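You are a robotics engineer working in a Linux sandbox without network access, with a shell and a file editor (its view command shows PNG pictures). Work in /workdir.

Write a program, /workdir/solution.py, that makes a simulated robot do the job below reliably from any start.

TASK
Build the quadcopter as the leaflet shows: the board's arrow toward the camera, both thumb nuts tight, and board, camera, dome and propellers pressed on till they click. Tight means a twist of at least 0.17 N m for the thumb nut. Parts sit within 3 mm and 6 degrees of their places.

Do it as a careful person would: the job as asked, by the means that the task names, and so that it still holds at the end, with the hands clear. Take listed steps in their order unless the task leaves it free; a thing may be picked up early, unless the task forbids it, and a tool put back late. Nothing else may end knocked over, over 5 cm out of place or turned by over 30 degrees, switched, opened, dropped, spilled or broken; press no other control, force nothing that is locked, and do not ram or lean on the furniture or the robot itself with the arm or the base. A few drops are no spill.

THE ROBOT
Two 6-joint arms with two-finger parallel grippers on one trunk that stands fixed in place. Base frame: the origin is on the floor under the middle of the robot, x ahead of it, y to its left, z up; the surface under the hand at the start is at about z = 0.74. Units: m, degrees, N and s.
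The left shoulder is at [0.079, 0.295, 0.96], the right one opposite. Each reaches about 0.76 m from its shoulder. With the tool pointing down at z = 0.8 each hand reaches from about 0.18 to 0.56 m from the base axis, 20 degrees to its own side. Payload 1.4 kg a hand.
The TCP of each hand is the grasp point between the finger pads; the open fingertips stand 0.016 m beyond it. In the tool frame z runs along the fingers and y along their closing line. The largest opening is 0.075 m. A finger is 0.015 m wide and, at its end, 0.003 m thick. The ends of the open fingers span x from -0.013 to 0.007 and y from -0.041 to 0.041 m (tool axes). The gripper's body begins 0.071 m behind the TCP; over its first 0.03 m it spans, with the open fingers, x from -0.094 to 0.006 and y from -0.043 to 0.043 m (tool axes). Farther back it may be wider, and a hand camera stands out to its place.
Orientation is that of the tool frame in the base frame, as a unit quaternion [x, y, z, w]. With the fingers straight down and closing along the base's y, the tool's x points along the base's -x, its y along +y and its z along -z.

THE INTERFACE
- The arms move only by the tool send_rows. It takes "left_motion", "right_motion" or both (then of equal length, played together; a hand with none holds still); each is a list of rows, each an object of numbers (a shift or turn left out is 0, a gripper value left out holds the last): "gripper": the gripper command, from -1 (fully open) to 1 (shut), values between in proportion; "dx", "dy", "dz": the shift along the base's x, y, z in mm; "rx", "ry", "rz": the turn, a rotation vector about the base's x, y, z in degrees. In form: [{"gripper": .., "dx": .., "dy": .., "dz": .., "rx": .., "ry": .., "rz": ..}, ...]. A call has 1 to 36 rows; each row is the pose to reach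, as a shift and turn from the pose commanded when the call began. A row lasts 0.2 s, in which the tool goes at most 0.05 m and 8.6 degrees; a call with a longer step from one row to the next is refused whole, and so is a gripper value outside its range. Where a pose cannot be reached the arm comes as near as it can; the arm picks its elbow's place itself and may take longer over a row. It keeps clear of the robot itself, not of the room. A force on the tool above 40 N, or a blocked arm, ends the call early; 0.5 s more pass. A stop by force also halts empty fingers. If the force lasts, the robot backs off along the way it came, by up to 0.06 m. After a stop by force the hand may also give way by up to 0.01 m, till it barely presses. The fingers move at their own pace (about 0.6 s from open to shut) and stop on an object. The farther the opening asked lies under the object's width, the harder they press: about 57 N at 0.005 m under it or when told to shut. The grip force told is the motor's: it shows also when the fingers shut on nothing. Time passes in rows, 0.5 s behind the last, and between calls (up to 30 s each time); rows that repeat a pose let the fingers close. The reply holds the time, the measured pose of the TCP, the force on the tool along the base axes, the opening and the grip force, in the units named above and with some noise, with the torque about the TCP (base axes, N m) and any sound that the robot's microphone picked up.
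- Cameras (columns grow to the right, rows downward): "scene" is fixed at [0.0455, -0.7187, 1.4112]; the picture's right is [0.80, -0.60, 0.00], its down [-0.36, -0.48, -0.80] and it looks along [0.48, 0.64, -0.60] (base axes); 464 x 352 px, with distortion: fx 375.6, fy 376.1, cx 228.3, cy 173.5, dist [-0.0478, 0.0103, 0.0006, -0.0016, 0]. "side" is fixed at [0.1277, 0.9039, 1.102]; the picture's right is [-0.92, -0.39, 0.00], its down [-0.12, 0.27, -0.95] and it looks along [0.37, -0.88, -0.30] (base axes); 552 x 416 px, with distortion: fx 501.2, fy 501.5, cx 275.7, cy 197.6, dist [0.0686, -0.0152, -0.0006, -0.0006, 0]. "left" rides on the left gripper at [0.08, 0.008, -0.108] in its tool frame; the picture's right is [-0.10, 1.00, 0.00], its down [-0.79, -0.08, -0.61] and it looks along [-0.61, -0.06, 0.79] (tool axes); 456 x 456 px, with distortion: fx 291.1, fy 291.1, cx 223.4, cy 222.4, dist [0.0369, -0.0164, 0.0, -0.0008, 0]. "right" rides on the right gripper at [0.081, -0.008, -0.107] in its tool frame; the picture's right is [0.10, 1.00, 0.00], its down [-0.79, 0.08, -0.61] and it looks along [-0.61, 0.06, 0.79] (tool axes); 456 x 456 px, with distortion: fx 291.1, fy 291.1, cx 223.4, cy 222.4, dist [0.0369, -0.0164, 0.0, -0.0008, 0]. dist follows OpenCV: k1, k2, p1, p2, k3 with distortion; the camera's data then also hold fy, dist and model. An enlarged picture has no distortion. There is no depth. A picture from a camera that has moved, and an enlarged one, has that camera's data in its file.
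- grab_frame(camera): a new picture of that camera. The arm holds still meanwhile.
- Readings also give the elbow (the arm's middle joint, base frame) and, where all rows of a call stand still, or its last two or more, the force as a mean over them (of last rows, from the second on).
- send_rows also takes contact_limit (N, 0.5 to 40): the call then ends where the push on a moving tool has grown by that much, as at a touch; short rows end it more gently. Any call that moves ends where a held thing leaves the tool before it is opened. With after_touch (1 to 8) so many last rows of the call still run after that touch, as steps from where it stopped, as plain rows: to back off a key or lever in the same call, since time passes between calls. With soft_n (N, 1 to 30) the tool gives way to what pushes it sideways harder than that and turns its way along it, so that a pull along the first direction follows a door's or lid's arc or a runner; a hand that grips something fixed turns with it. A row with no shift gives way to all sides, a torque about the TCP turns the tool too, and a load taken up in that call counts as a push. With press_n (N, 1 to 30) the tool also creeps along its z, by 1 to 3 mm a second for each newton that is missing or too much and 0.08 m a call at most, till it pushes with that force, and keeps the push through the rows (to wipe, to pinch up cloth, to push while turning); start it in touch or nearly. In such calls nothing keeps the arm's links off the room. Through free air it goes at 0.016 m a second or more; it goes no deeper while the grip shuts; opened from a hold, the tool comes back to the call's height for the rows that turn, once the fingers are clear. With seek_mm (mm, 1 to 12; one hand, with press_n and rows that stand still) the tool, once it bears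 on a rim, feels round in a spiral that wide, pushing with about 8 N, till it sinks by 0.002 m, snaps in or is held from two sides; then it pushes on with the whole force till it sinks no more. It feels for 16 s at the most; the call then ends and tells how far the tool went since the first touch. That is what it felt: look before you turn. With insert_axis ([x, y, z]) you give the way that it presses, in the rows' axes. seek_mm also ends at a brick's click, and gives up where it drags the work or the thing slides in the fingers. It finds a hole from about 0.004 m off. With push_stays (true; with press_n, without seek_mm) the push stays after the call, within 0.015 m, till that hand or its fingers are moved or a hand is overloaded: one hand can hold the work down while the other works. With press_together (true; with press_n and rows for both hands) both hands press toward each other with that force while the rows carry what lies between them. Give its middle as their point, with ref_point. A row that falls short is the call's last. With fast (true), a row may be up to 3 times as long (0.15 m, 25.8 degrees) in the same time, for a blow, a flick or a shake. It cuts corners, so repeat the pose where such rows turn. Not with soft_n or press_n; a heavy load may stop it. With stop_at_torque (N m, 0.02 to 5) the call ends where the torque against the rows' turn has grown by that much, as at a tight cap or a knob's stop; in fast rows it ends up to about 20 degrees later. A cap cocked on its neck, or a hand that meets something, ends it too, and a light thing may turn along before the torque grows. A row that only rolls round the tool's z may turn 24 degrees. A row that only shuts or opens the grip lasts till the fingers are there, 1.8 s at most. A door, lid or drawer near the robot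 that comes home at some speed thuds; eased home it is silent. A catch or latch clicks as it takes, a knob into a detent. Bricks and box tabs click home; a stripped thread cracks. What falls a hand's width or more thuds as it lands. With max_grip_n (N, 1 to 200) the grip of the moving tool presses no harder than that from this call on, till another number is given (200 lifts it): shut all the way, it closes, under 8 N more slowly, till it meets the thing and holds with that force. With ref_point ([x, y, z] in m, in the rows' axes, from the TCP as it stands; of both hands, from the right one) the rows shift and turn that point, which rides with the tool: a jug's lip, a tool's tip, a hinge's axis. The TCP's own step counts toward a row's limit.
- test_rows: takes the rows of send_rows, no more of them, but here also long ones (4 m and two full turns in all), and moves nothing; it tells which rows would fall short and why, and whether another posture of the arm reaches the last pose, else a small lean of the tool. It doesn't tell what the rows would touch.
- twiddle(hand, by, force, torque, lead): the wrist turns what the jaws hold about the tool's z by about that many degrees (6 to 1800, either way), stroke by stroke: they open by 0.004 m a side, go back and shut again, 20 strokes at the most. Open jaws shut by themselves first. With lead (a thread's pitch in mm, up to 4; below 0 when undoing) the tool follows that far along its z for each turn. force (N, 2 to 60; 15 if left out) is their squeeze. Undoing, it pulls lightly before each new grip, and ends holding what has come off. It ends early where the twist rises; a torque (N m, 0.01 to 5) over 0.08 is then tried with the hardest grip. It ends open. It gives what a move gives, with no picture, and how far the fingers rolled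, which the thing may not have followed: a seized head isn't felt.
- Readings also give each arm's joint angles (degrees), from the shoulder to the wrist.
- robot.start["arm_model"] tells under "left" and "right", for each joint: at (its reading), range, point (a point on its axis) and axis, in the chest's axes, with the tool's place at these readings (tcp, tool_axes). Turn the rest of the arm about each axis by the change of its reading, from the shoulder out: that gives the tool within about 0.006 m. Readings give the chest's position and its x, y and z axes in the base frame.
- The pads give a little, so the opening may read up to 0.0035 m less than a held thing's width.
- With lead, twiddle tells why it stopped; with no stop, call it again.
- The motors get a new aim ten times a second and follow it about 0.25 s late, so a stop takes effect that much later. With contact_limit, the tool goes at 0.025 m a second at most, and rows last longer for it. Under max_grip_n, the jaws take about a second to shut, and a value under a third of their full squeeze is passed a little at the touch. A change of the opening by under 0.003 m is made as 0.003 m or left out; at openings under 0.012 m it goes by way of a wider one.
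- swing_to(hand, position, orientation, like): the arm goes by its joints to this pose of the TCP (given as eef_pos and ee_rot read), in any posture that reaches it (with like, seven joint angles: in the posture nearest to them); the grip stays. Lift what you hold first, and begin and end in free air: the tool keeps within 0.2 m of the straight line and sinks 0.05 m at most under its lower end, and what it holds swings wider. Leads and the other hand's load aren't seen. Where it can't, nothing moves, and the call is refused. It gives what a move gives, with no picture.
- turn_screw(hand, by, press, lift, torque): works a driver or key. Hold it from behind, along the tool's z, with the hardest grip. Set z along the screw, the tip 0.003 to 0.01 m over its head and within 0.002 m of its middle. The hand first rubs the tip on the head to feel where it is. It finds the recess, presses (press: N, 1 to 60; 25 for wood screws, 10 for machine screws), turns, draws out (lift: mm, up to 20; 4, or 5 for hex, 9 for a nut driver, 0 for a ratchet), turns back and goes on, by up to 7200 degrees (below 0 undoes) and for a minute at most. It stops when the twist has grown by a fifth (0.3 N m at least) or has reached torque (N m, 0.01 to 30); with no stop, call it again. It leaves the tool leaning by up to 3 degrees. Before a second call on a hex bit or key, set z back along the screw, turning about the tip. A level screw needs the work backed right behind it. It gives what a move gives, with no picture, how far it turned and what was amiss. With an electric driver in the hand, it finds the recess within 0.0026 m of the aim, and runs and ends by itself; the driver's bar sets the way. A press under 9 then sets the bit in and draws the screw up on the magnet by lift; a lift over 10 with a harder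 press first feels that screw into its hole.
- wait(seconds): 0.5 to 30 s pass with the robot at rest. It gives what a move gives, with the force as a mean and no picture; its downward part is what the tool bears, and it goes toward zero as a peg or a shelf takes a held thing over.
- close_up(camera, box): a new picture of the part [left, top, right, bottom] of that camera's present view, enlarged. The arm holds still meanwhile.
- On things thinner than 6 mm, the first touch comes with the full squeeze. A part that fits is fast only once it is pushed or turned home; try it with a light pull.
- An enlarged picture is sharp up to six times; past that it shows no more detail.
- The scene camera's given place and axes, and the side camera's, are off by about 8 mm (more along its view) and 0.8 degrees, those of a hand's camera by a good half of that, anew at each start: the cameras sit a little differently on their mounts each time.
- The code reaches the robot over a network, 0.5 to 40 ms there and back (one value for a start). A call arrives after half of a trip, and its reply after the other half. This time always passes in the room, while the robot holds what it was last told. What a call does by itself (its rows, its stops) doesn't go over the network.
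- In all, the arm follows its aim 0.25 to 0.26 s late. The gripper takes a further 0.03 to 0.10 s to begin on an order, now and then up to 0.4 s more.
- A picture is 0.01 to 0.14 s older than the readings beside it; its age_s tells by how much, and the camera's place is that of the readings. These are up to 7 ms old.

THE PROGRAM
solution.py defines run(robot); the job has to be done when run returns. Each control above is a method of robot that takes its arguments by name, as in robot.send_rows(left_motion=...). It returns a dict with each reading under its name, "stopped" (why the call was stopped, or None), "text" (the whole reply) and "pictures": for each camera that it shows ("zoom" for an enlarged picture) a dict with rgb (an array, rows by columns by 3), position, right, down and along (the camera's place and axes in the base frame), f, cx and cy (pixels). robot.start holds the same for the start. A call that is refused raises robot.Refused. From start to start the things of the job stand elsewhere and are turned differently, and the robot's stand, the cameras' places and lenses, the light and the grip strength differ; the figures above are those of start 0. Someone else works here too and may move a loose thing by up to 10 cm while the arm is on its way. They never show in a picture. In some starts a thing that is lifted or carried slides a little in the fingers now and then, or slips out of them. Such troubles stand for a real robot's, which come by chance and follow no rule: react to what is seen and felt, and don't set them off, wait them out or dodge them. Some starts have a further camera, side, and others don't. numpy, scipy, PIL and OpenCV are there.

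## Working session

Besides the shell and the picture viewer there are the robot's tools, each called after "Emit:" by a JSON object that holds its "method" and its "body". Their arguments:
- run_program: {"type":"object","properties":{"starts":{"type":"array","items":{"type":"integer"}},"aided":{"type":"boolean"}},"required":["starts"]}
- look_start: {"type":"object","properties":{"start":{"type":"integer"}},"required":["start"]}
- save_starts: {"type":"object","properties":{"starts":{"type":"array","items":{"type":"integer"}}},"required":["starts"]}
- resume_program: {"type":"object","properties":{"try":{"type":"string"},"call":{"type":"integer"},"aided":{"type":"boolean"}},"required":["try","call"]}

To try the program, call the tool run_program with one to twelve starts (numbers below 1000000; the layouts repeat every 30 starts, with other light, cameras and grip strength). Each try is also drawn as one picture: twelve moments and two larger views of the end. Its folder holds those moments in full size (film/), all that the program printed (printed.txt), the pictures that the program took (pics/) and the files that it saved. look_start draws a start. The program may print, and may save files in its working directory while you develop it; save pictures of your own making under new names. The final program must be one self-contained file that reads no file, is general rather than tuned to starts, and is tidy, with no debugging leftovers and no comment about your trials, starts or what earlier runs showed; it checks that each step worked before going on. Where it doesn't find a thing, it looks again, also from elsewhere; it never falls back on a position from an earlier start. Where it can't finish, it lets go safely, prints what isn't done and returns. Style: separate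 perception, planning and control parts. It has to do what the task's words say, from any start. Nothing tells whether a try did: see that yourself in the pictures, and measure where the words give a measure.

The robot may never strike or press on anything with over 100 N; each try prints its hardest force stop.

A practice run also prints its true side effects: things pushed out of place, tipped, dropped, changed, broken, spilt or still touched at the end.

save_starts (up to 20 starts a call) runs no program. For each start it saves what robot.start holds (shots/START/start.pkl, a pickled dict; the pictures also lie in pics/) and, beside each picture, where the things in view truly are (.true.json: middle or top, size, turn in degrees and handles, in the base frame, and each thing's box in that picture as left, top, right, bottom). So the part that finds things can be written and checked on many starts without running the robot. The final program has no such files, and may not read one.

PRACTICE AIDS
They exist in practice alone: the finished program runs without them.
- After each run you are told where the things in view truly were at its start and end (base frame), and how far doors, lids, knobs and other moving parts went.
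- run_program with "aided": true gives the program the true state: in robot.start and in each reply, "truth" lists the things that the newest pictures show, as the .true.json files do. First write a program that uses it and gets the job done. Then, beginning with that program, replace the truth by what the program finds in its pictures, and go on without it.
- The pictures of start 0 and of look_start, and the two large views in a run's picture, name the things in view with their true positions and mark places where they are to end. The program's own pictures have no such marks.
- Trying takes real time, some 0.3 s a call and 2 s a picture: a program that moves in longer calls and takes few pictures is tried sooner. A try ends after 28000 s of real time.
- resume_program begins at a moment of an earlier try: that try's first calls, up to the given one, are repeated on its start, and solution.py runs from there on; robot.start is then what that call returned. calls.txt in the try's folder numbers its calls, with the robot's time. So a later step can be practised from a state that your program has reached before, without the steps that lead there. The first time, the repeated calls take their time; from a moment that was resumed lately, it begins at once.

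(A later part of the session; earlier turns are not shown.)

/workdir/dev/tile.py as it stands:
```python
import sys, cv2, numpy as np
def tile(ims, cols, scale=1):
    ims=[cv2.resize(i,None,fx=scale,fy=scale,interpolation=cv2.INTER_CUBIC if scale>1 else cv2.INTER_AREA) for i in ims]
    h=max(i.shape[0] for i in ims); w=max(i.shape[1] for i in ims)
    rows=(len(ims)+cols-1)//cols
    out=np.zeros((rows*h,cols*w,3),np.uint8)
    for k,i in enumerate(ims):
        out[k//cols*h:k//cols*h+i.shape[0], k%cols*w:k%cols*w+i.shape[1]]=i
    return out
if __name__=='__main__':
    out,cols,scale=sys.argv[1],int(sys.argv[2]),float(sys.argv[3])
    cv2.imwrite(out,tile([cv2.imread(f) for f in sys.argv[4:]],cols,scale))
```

View /workdir/runs/063_start261/film.png

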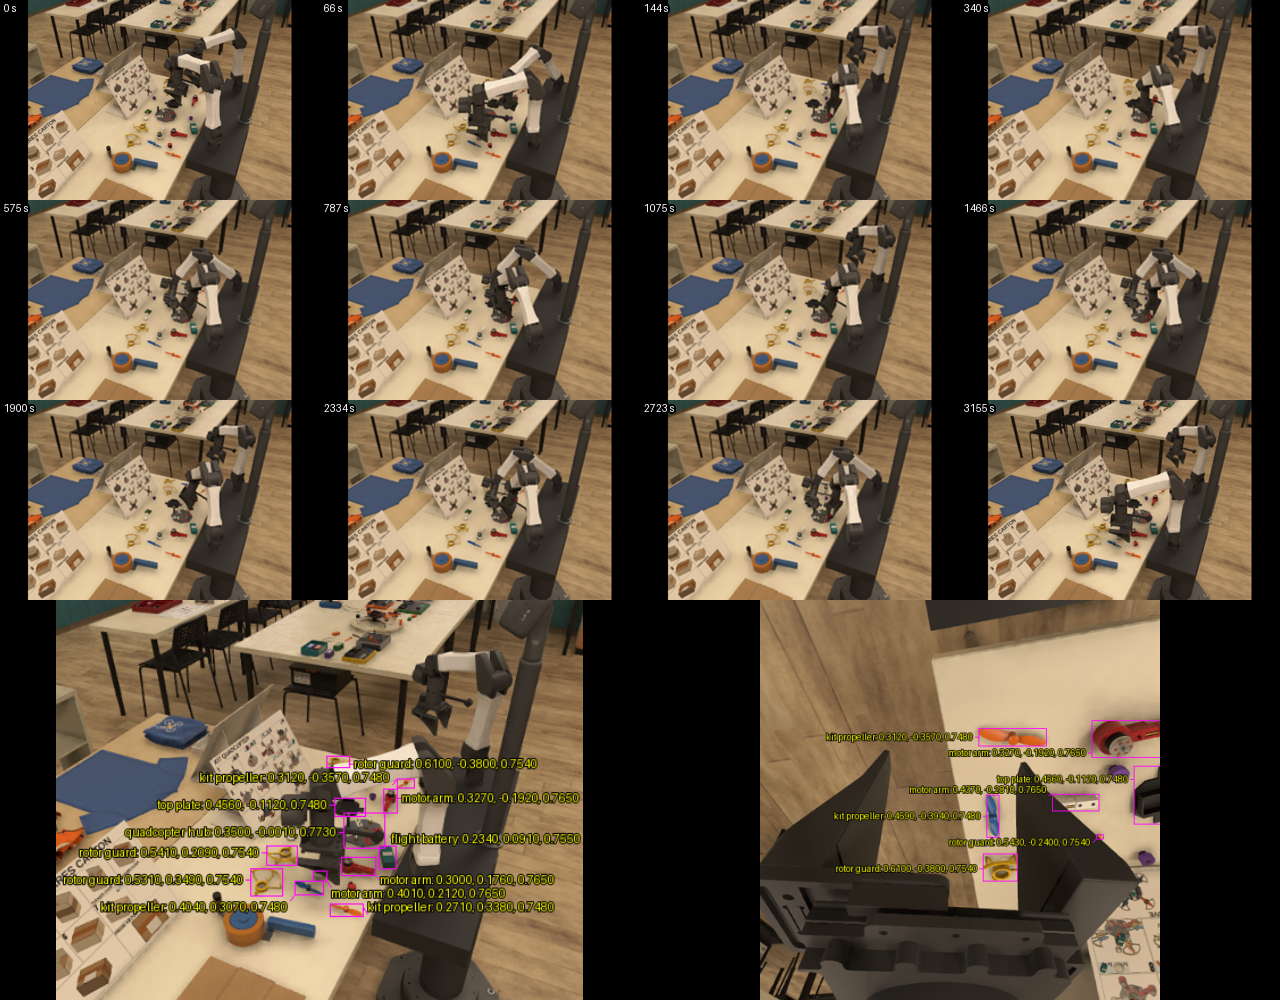

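View /workdir/runs/063_start263/film.png

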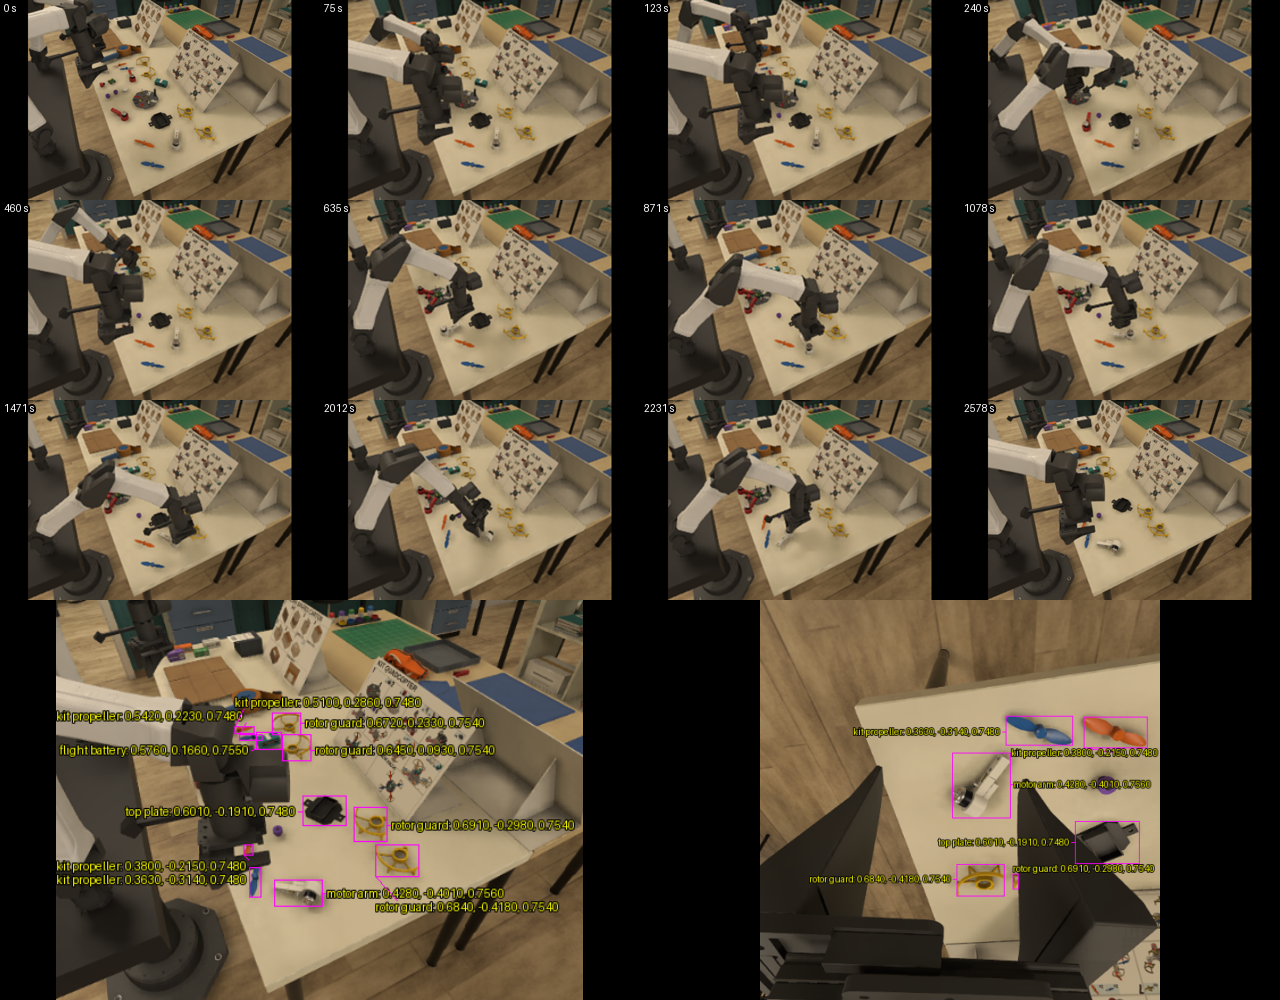

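View /workdir/runs/063_start264/film.png

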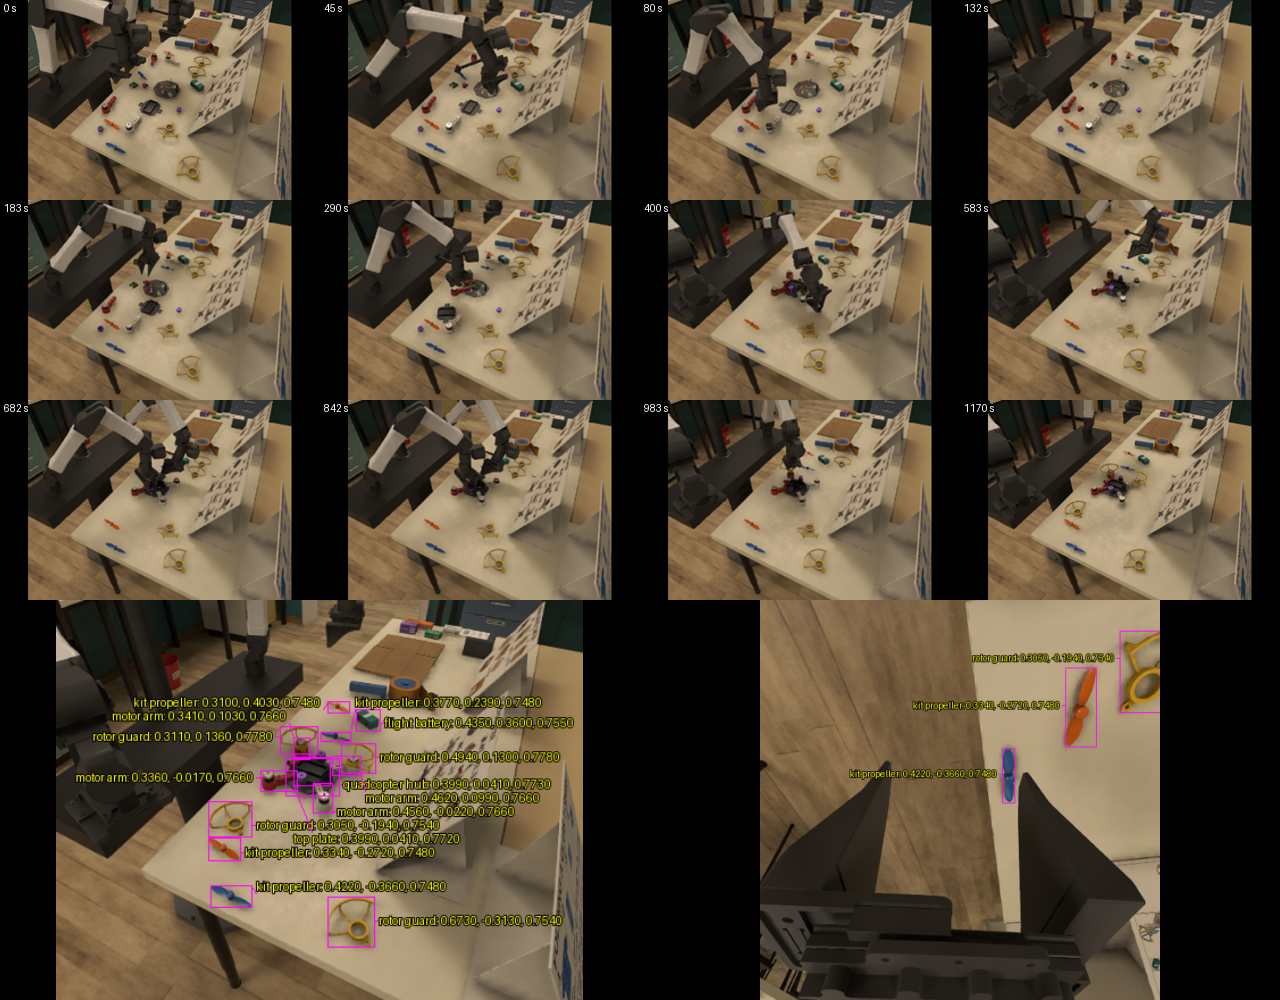

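```bash
cd /workdir && cp solution.py /tmp/solution_063.py && ls dev src && cat dev/full.sh dev/res.sh dev/mk.sh dev/sum.sh
```

```text
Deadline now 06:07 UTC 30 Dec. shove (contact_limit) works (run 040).
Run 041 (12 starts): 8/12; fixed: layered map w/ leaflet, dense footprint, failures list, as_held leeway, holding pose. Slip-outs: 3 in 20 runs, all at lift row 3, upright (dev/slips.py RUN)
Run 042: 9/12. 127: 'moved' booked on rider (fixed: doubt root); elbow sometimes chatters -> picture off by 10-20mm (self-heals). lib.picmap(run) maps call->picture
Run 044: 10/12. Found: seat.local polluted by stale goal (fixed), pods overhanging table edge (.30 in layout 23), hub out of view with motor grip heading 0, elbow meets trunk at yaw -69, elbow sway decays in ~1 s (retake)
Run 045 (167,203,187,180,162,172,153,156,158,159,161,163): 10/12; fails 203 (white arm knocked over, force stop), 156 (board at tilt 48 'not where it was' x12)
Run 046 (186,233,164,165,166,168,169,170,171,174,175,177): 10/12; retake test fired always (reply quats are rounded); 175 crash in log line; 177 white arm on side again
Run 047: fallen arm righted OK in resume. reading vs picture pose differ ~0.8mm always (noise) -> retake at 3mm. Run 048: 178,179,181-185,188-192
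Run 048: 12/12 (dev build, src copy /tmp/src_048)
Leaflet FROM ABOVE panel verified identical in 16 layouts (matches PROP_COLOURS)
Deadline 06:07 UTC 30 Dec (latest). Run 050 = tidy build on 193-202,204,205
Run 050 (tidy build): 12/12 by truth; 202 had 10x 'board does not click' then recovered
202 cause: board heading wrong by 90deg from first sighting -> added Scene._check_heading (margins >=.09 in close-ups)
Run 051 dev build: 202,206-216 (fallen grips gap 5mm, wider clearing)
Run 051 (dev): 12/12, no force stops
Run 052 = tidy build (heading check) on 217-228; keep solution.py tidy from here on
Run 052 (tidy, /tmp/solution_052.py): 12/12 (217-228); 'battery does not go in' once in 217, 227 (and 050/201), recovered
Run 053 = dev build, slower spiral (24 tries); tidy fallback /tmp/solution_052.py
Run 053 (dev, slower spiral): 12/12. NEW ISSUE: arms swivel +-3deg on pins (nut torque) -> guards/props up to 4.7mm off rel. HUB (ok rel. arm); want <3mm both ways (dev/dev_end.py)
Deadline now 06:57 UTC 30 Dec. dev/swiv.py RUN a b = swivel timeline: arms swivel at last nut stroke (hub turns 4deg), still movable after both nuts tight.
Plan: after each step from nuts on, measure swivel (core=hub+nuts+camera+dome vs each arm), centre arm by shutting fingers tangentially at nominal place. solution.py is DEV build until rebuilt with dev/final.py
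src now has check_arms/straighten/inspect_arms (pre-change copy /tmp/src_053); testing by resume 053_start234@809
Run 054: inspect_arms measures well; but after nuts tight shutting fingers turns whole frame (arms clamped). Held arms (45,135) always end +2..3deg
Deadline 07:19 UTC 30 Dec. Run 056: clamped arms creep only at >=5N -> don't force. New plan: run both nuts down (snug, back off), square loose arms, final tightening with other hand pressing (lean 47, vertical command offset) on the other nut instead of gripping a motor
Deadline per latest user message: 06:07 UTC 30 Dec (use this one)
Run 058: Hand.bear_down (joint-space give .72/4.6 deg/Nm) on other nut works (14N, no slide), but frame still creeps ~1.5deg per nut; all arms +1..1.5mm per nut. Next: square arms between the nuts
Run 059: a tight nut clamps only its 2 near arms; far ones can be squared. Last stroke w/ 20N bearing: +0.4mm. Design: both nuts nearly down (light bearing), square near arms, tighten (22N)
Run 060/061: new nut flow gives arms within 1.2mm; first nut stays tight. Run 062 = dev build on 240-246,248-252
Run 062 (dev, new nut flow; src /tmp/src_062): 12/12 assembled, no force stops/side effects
dev:
allt.pkl
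ba.pkl
ba.py
base.py
camsz.py
dev_end.py
ed.py
end62.py
ends.py
ex1.py
ex2.py
ex3.py
far.py
final.py
fing.py
fp.json
fr.py
full.sh
hooks.py
kinerr.py
kinerr2.py
lay.py
lay2.py
lg.sh
lib.py
mk.sh
mounts.pkl
nuts.py
ov.py
ov2.py
par.json
pm.py
rect.py
rep.py
res.sh
scene5.py
setp.py
showlog.py
simall.sh
simplan.py
slips.py
snap_s0.pkl
snap_s13.pkl
snap_s15.pkl
snap_s2.pkl
snap_s22.pkl
snap_s26.pkl
snap_s6.pkl
snap_s7.pkl
snap_s9.pkl
sum.sh
swiv.py
t1.py
t2.py
t3.py
t4.py
t5.py
t6.py
t7.py
t8.py
t9.py
taps.py
tile.py
tries.pkl
x1.py
x2.py
x_drop.py
x_survey.py
xl.py

src:
a_geom.py
b_solid.py
c_parts.py
d_fit.py
e_kin.py
f_belief.py
g_scene.py
h_plan.py
i_hand.py
j_job.py
k_run.py
#!/bin/bash
cat > /tmp/xf.py <<PY
def run(robot):
    global MOST_SETBACKS
    MOST_SETBACKS=${1:-8}
    b=Builder(Spy(robot))
    try: b.build()
    finally: b.finish()
PY
/workdir/dev/mk.sh dev/hooks.py dev/xl.py /tmp/xf.py
#!/bin/bash
# res.sh TRY CALL [max setbacks] [calls more] -> solution.py that resumes from a snapshot
cat > /tmp/xr.py <<PY
def run(robot):
    global MOST_SETBACKS
    MOST_SETBACKS=${3:-3}
    b=fresh(unsnap('/workdir/runs/$1/snap_$2.pkl',Spy(robot)))
    DEV.stop=DEV.calls+${4:-100000}
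    with contextlib.suppress(Enough): b.build()
    b.finish()
PY
/workdir/dev/mk.sh dev/hooks.py dev/xl.py /tmp/xr.py
#!/bin/bash
# usage: mk.sh tail.py ...  -> solution.py
cd /workdir; python3 - "$@" <<'PY'
import sys,glob
parts=[open(f).read().strip('\n') for f in sorted(glob.glob('src/*.py'))+sys.argv[1:]]
open('solution.py','w').write('\n\n\n'.join(parts)+'\n')
compile(open('solution.py').read(),'s','exec')
PY
#!/bin/bash
# sum.sh RUN : setbacks, rakes etc. of each try
for d in /workdir/runs/$1_*; do echo "$(basename $d): $(grep -E "SETBACK|RAKED|SHOVE|LOST|left the tool" $d/log.txt | awk '{ if ($3=="SETBACK") {s=$1":"; for(i=5;i<=NF;i++) s=s" "$i; printf "[%s] ",s} else if ($3=="rows") printf "%s:LEFT ",$1; else printf "%s:%s-%s ",$1,$3,$5 }' | cut -c1-${W:-600})"; done
```

```bash
cd /workdir; cat dev/hooks.py; cat dev/xl.py; cat dev/lib.py; head -c 1500 runs/063_start261/calls.txt; ls runs/063_start261 | head
```

```text
import pickle, os, sys, time, traceback
U=np.array([MM]*3+[DEG]*3)
np.set_printoptions(linewidth=250,suppress=True,precision=2)
class Enough(Exception): pass
class DEV: stop=1e9; calls=0; t=0.0; f=None; n=0; show=True
def fmt(x):
    if isinstance(x,(float,np.floating)): return f'{x:.2f}'
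    if isinstance(x,tuple): return '('+' '.join(fmt(y) for y in x)+')'
    if isinstance(x,dict) and 'text' in x:
        extra=[l for l in x['text'].split('\n') if not any(l.startswith(k+':') for k in x if k not in('stopped',))]
        return f"stopped={x.get('stopped')} "+' | '.join(extra)[:700]+' '+' '.join(f"{k}={v}" for k,v in x.items() if k not in('text','pictures','stopped','t') and not k.startswith(('left_','right_','chest')))
    return str(x)
def log(*a):
    if DEV.f is None: DEV.f=open('log.txt','a',buffering=1)
    if a[0]=='Q': a=a[:5]+tuple(' '.join(f'{v:.3f}' for v in x) for x in a[5:])
    if a[0]=='rows': r=a[4]; h=a[1]; a=a+('F',r[h+'_force'],'M',r[h+'_torque'],'w',r[h+'_width'])
    DEV.f.write(f'{DEV.calls} {DEV.t:.0f}s '+' '.join(fmt(x) for x in a)+'\n')
def show(scene,hand,view,tag,extra=()):
    if not DEV.show: return
    im=np.clip(view.rgb*np.array([190,185,170]),0,255).astype(np.uint8)[:,:,::-1].copy()
    items=scene._around(hand,view)+list(extra)
    for k,(m,T) in enumerate(items):
        o=Outline(view,m,T,[x for j,x in enumerate(items) if j!=k],spacing=4)
        for q,s in zip(view.pixels(apply(T,o.points)).round().astype(int),o.signed): im[q[1],q[0]]=(0,255,0) if s else (255,0,255)
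    cv2.putText(im,f'{DEV.calls} {tag}',(4,448),0,.5,(0,255,255))
    cv2.imwrite(f'o{DEV.calls:04d}_{tag}.jpg',im,[1,92,cv2.IMWRITE_JPEG_SAMPLING_FACTOR,cv2.IMWRITE_JPEG_SAMPLING_FACTOR_444])
TRUTH={}
def note_truth(r):
    t=r.get('truth')
    if t and any(x['name']=='quadcopter hub' for x in t) and sum(x['name']=='motor arm' for x in t)==4: TRUTH['all']=t; TRUTH['call']=DEV.calls
def truth_asides():
    if not TRUTH: return ''
    t=TRUTH['all']; h=next(x for x in t if x['name']=='quadcopter hub'); out=[]
    for k in (45,135,225,315):
        a=math.radians(h['yaw']+k); u=np.array([math.cos(a),math.sin(a)]); n=np.array([-u[1],u[0]]); c=np.array(h['centre'][:2]); s=''
        for name,r in (('motor arm',.085),('kit propeller',.118),('rotor guard',.13)):
            for x in t:
                d=np.array(x['centre'][:2])-c
                if x['name']==name and length(d-r*u)<.012: s+=f" {name.split()[1][0]}{d@n*1000:+.1f}"+(f"({(x['yaw']-h['yaw']-k+180)%360-180:+.0f})" if r<.1 else '')
        out.append(s)
    return f"TRUTH@{TRUTH['call']} hub {h['yaw']}"+' |'.join(out)
class Spy:
    def __init__(s,r): s._r=r; s.start=r.start; s.Refused=r.Refused
    def __getattr__(s,k):
        f=getattr(s._r,k)
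        def g(**kw):
            DEV.calls+=1; r=f(**kw); DEV.t=r.get('t',DEV.t); note_truth(r); return r
        return g
class Pk(pickle.Pickler):
    def persistent_id(s,o):
        if isinstance(o,Spy): return 'robot'
        if isinstance(o,type) and globals().get(o.__name__) is o and o.__module__==Spy.__module__: return 'C'+o.__name__
def snap(b,name):
    for h in b.hands:
        h.zoom=None
        if h.view is not None: h.view._smooth,h.view._fields={},{}
    with open(f'snap_{name}.pkl','wb') as f: Pk(f,2).dump((b,DEV.calls))
    log('SNAP',name)
def unsnap(path,robot):
    class Up(pickle.Unpickler):
        def persistent_load(s,p): return robot if p=='robot' else globals()[p[1:]]
    b,DEV.calls=Up(open(path,'rb')).load(); b.troubles=(Setback,robot.Refused if robot else Setback); return b
def checkpoint(b,shaken=False):
    if b.planner and not shaken:
        t=b.troubles; b.troubles=None; snap(b,str(DEV.calls)); b.troubles=t
        if DEV.calls>DEV.stop: raise Enough
def fresh(b):
    for p in b.scene.parts: p.model=Model(SOLIDS[p.kind](p.colour)); p.lies=lies_of(p.model,p.period)
    b.planner.grips={p.kind:Grips.of_loose(p,upright_holds(p.kind),np.eye(4)) for p in {p.kind:p for p in b.scene.parts}.values()}
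    if not hasattr(b,'steps'): b.steps=leaflet(b.scene.hub)
    for st in b.steps:
        for s in st: s.entry,s.rest=np.array(FITS[s.kind])*MM
    for h in b.hands:
        for k,v in dict(clicked=False,pressing=False,balks=0,width=None,zoom=None,swaying=False).items():
            if not hasattr(h,k): setattr(h,k,v)
    for p in b.scene.parts:
        if not hasattr(p,'sought'): p.sought=False
    if not isinstance(getattr(b.scene,'hints',None),dict): b.scene.hints={str(p):[] for p in b.scene.parts}
    if not hasattr(b.planner,'failures'): b.planner.failures=[]
    if not hasattr(b.scene,'bare'): b.scene.bare=b.planner.unknown.heights<TABLE
    if not hasattr(b,'running'): b.running={h:[0.08] for h in b.hands}
    if not hasattr(b,'checks'): b.checks=collections.Counter()
    b.arms=b.steps[2]
    return b
def side(robot,p,w=.16,cam='side'):
    pic=robot.start['pictures'].get(cam) or robot.grab_frame(camera=cam)['pictures'][cam]
    robot.start['pictures'][cam]=pic
    q=apply(inv(camera_pose(pic)),p); u=q[:2]/q[2]*pic['f']+(pic['cx'],pic['cy']); r=w/2*pic['f']/q[2]
    z=robot.close_up(camera=cam,box=[int(u[0]-r),int(u[1]-r*.7),int(u[0]+r),int(u[1]+r*.7)])['pictures']['zoom']
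    cv2.imwrite(f's{DEV.calls:04d}.jpg',z['rgb'][:,:,::-1])
def remap(b,d):
    """dev: rebuild the table map of an old snapshot from its survey pictures"""
    import glob,json
    fs=sorted(glob.glob(d+'/pics/*.json'))[:120]; js=[json.load(open(f)) for f in fs]; out=[]
    for hand,angles,vote in b.scene.glimpses[:40]:
        c=[(np.abs(hand.linkage.solve(camera_pose(p)@inv(hand.told_mount))-angles).max(),f,p) for f,p in zip(fs,js) if f.endswith(hand.name+'.json')]
        e,f,p=min(c,key=lambda x:x[0])
        if e<.3: out.append((hand,angles,colour_masks(View(dict(p,rgb=cv2.imread(f[:-4]+'png')[:,:,::-1]),hand.white))['plain']))
    b.scene.glimpses=out; b.scene.map_table(); site=b.planner.site; b.planner=Planner(b.scene); b.planner.site=site
import sys,os,json,pickle,time,glob
sys.path.insert(0,'/workdir/dev')
for f in sorted(glob.glob('/workdir/src/*.py')): exec(compile(open(f).read(),f,'exec'))
from tile import tile
np.set_printoptions(linewidth=220,suppress=True,precision=2)
U=np.array([MM]*3+[DEG]*3)
def overlay(view,items,scale=2,flip=True):
    im=np.clip(view.rgb*np.array([190,185,170]),0,255).astype(np.uint8)[:,:,::-1]
    im=cv2.resize(im,None,fx=scale,fy=scale,interpolation=cv2.INTER_CUBIC)
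    for k,(m,T) in enumerate(items):
        o=Outline(view,m,T,[x for j,x in enumerate(items) if j!=k],spacing=5/scale)
        for q,s in zip(view.pixels(apply(T,o.points)),o.signed):
            x,y=((q+.5)*scale-.5).round().astype(int); im[y:y+1+(scale>1.4),x:x+1+(scale>1.4)]=(0,255,0) if s else (255,0,255)
    return im[::-1,::-1].copy() if flip else im
exec(open('/workdir/dev/hooks.py').read())
DEV.f=sys.stdout; DEV.show=False
def topview(b,extra=()):
    sc=b.scene; s=900; im=np.full((int(.76*s),int(1.4*s),3),60,np.uint8)
    px=lambda p:np.c_[(.7-p[...,1])*s,(.86-p[...,0])*s].round().astype(np.int32)
    if b.planner is not None:
        for q in px(GRID[b.planner.unknown.heights<TABLE]): cv2.rectangle(im,tuple(q-2),tuple(q+2),(170,170,170),-1)
    items=[(p.model,p.T) for p in sc.parts if p.state!='unseen']+list(extra); hs=[]
    for m,T in items:
        for h,f in zip(m.hulls(apply(T,m.corners)),m.features): hs.append((h[:,2].max(),px(h),np.clip(np.linalg.solve(TO_FEATURE,f)[::-1]*235,0,255)))
    for z,q,c in sorted(hs,key=lambda x:x[0]): cv2.fillConvexPoly(im,cv2.convexHull(q),tuple(map(float,c)))
    return im
exec(open('/workdir/dev/xl.py').read())
def load(run,call=None):
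    d=glob.glob(f'/workdir/runs/{run}')[0]
    cs=sorted(int(f.split('_')[-1][:-4]) for f in glob.glob(d+'/snap_*.pkl'))
    c=cs[0] if call is None else max(x for x in cs if x<=call)
    return fresh(unsnap(f'{d}/snap_{c}.pkl',None))
def picmap(run):
    """call number -> picture dict"""
    d=glob.glob(f'/workdir/runs/{run}')[0]
    cs=[int(l.split()[0]) for l in open(d+'/calls.txt') if l.split()[-1] in('grab_frame','close_up')]
    fs=sorted((f for f in glob.glob(d+'/pics/*.json') if not os.path.basename(f).startswith('000') and 'true' not in f),key=lambda f:int(os.path.basename(f).split('_')[0]))
    if len(cs)!=len(fs): print('count differs',len(cs),len(fs))
    return dict(zip(cs,fs))
def pic(f): return dict(json.load(open(f)),rgb=cv2.imread(f[:-4]+'png')[:,:,::-1].copy())
1 0.8 s swing_to
2 3.0 s send_rows
3 3.7 s swing_to
4 5.4 s send_rows
5 6.5 s wait
6 6.5 s grab_frame
7 6.5 s close_up
8 7.5 s send_rows
9 7.5 s grab_frame
10 7.7 s close_up
11 8.8 s close_up
12 9.0 s close_up
13 9.3 s close_up
14 9.4 s close_up
15 9.5 s close_up
16 9.5 s close_up
17 11.0 s send_rows
18 12.0 s wait
19 12.1 s grab_frame
20 15.4 s send_rows
21 16.5 s wait
22 16.5 s grab_frame
23 16.7 s close_up
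24 16.9 s close_up
25 17.1 s close_up
26 17.3 s close_up
27 17.6 s close_up
28 17.7 s close_up
29 17.9 s close_up
30 18.0 s close_up
31 21.0 s send_rows
32 22.0 s wait
33 22.0 s grab_frame
34 26.0 s send_rows
35 27.1 s wait
36 27.1 s grab_frame
37 27.4 s close_up
38 27.5 s close_up
39 27.6 s close_up
40 29.4 s send_rows
41 30.4 s wait
42 30.5 s grab_frame
43 32.3 s send_rows
44 33.3 s wait
45 33.3 s grab_frame
46 36.1 s send_rows
47 38.6 s send_rows
48 39.7 s wait
49 39.7 s grab_frame
50 39.7 s close_up
51 40.7 s send_rows
52 40.8 s grab_frame
53 41.0 s close_up
54 41.3 s close_up
55 42.9 s send_rows
56 42.9 s grab_frame
57 45.4 s send_rows
58 46.5 s wait
59 46.5 s grab_frame
60 49.9 s send_rows
61 50.9 s wait
62 50.9 s grab_frame
63 54.9 s send_rows
64 55.9 s wait
65 55.9 s grab_frame
66 56.1 s close_up
67 56.3 s close_up
68 58.2 s send_rows
69 59.3 s wait
70 59.3 s grab_frame
71 59.6 s close_up
72 61.2 s send_rows
73 62.2 s wait
74 62.2 s grab_frame
75 66.5 s send_rows
76 67.5 s wait
77 67.5 s grab_frame
78 67.8 s close_up
79 68.7 s send_rows
80 68.8 s close_up
81 69.8calls.txt
film
film.png
pics
printed.txt
solution.py
```

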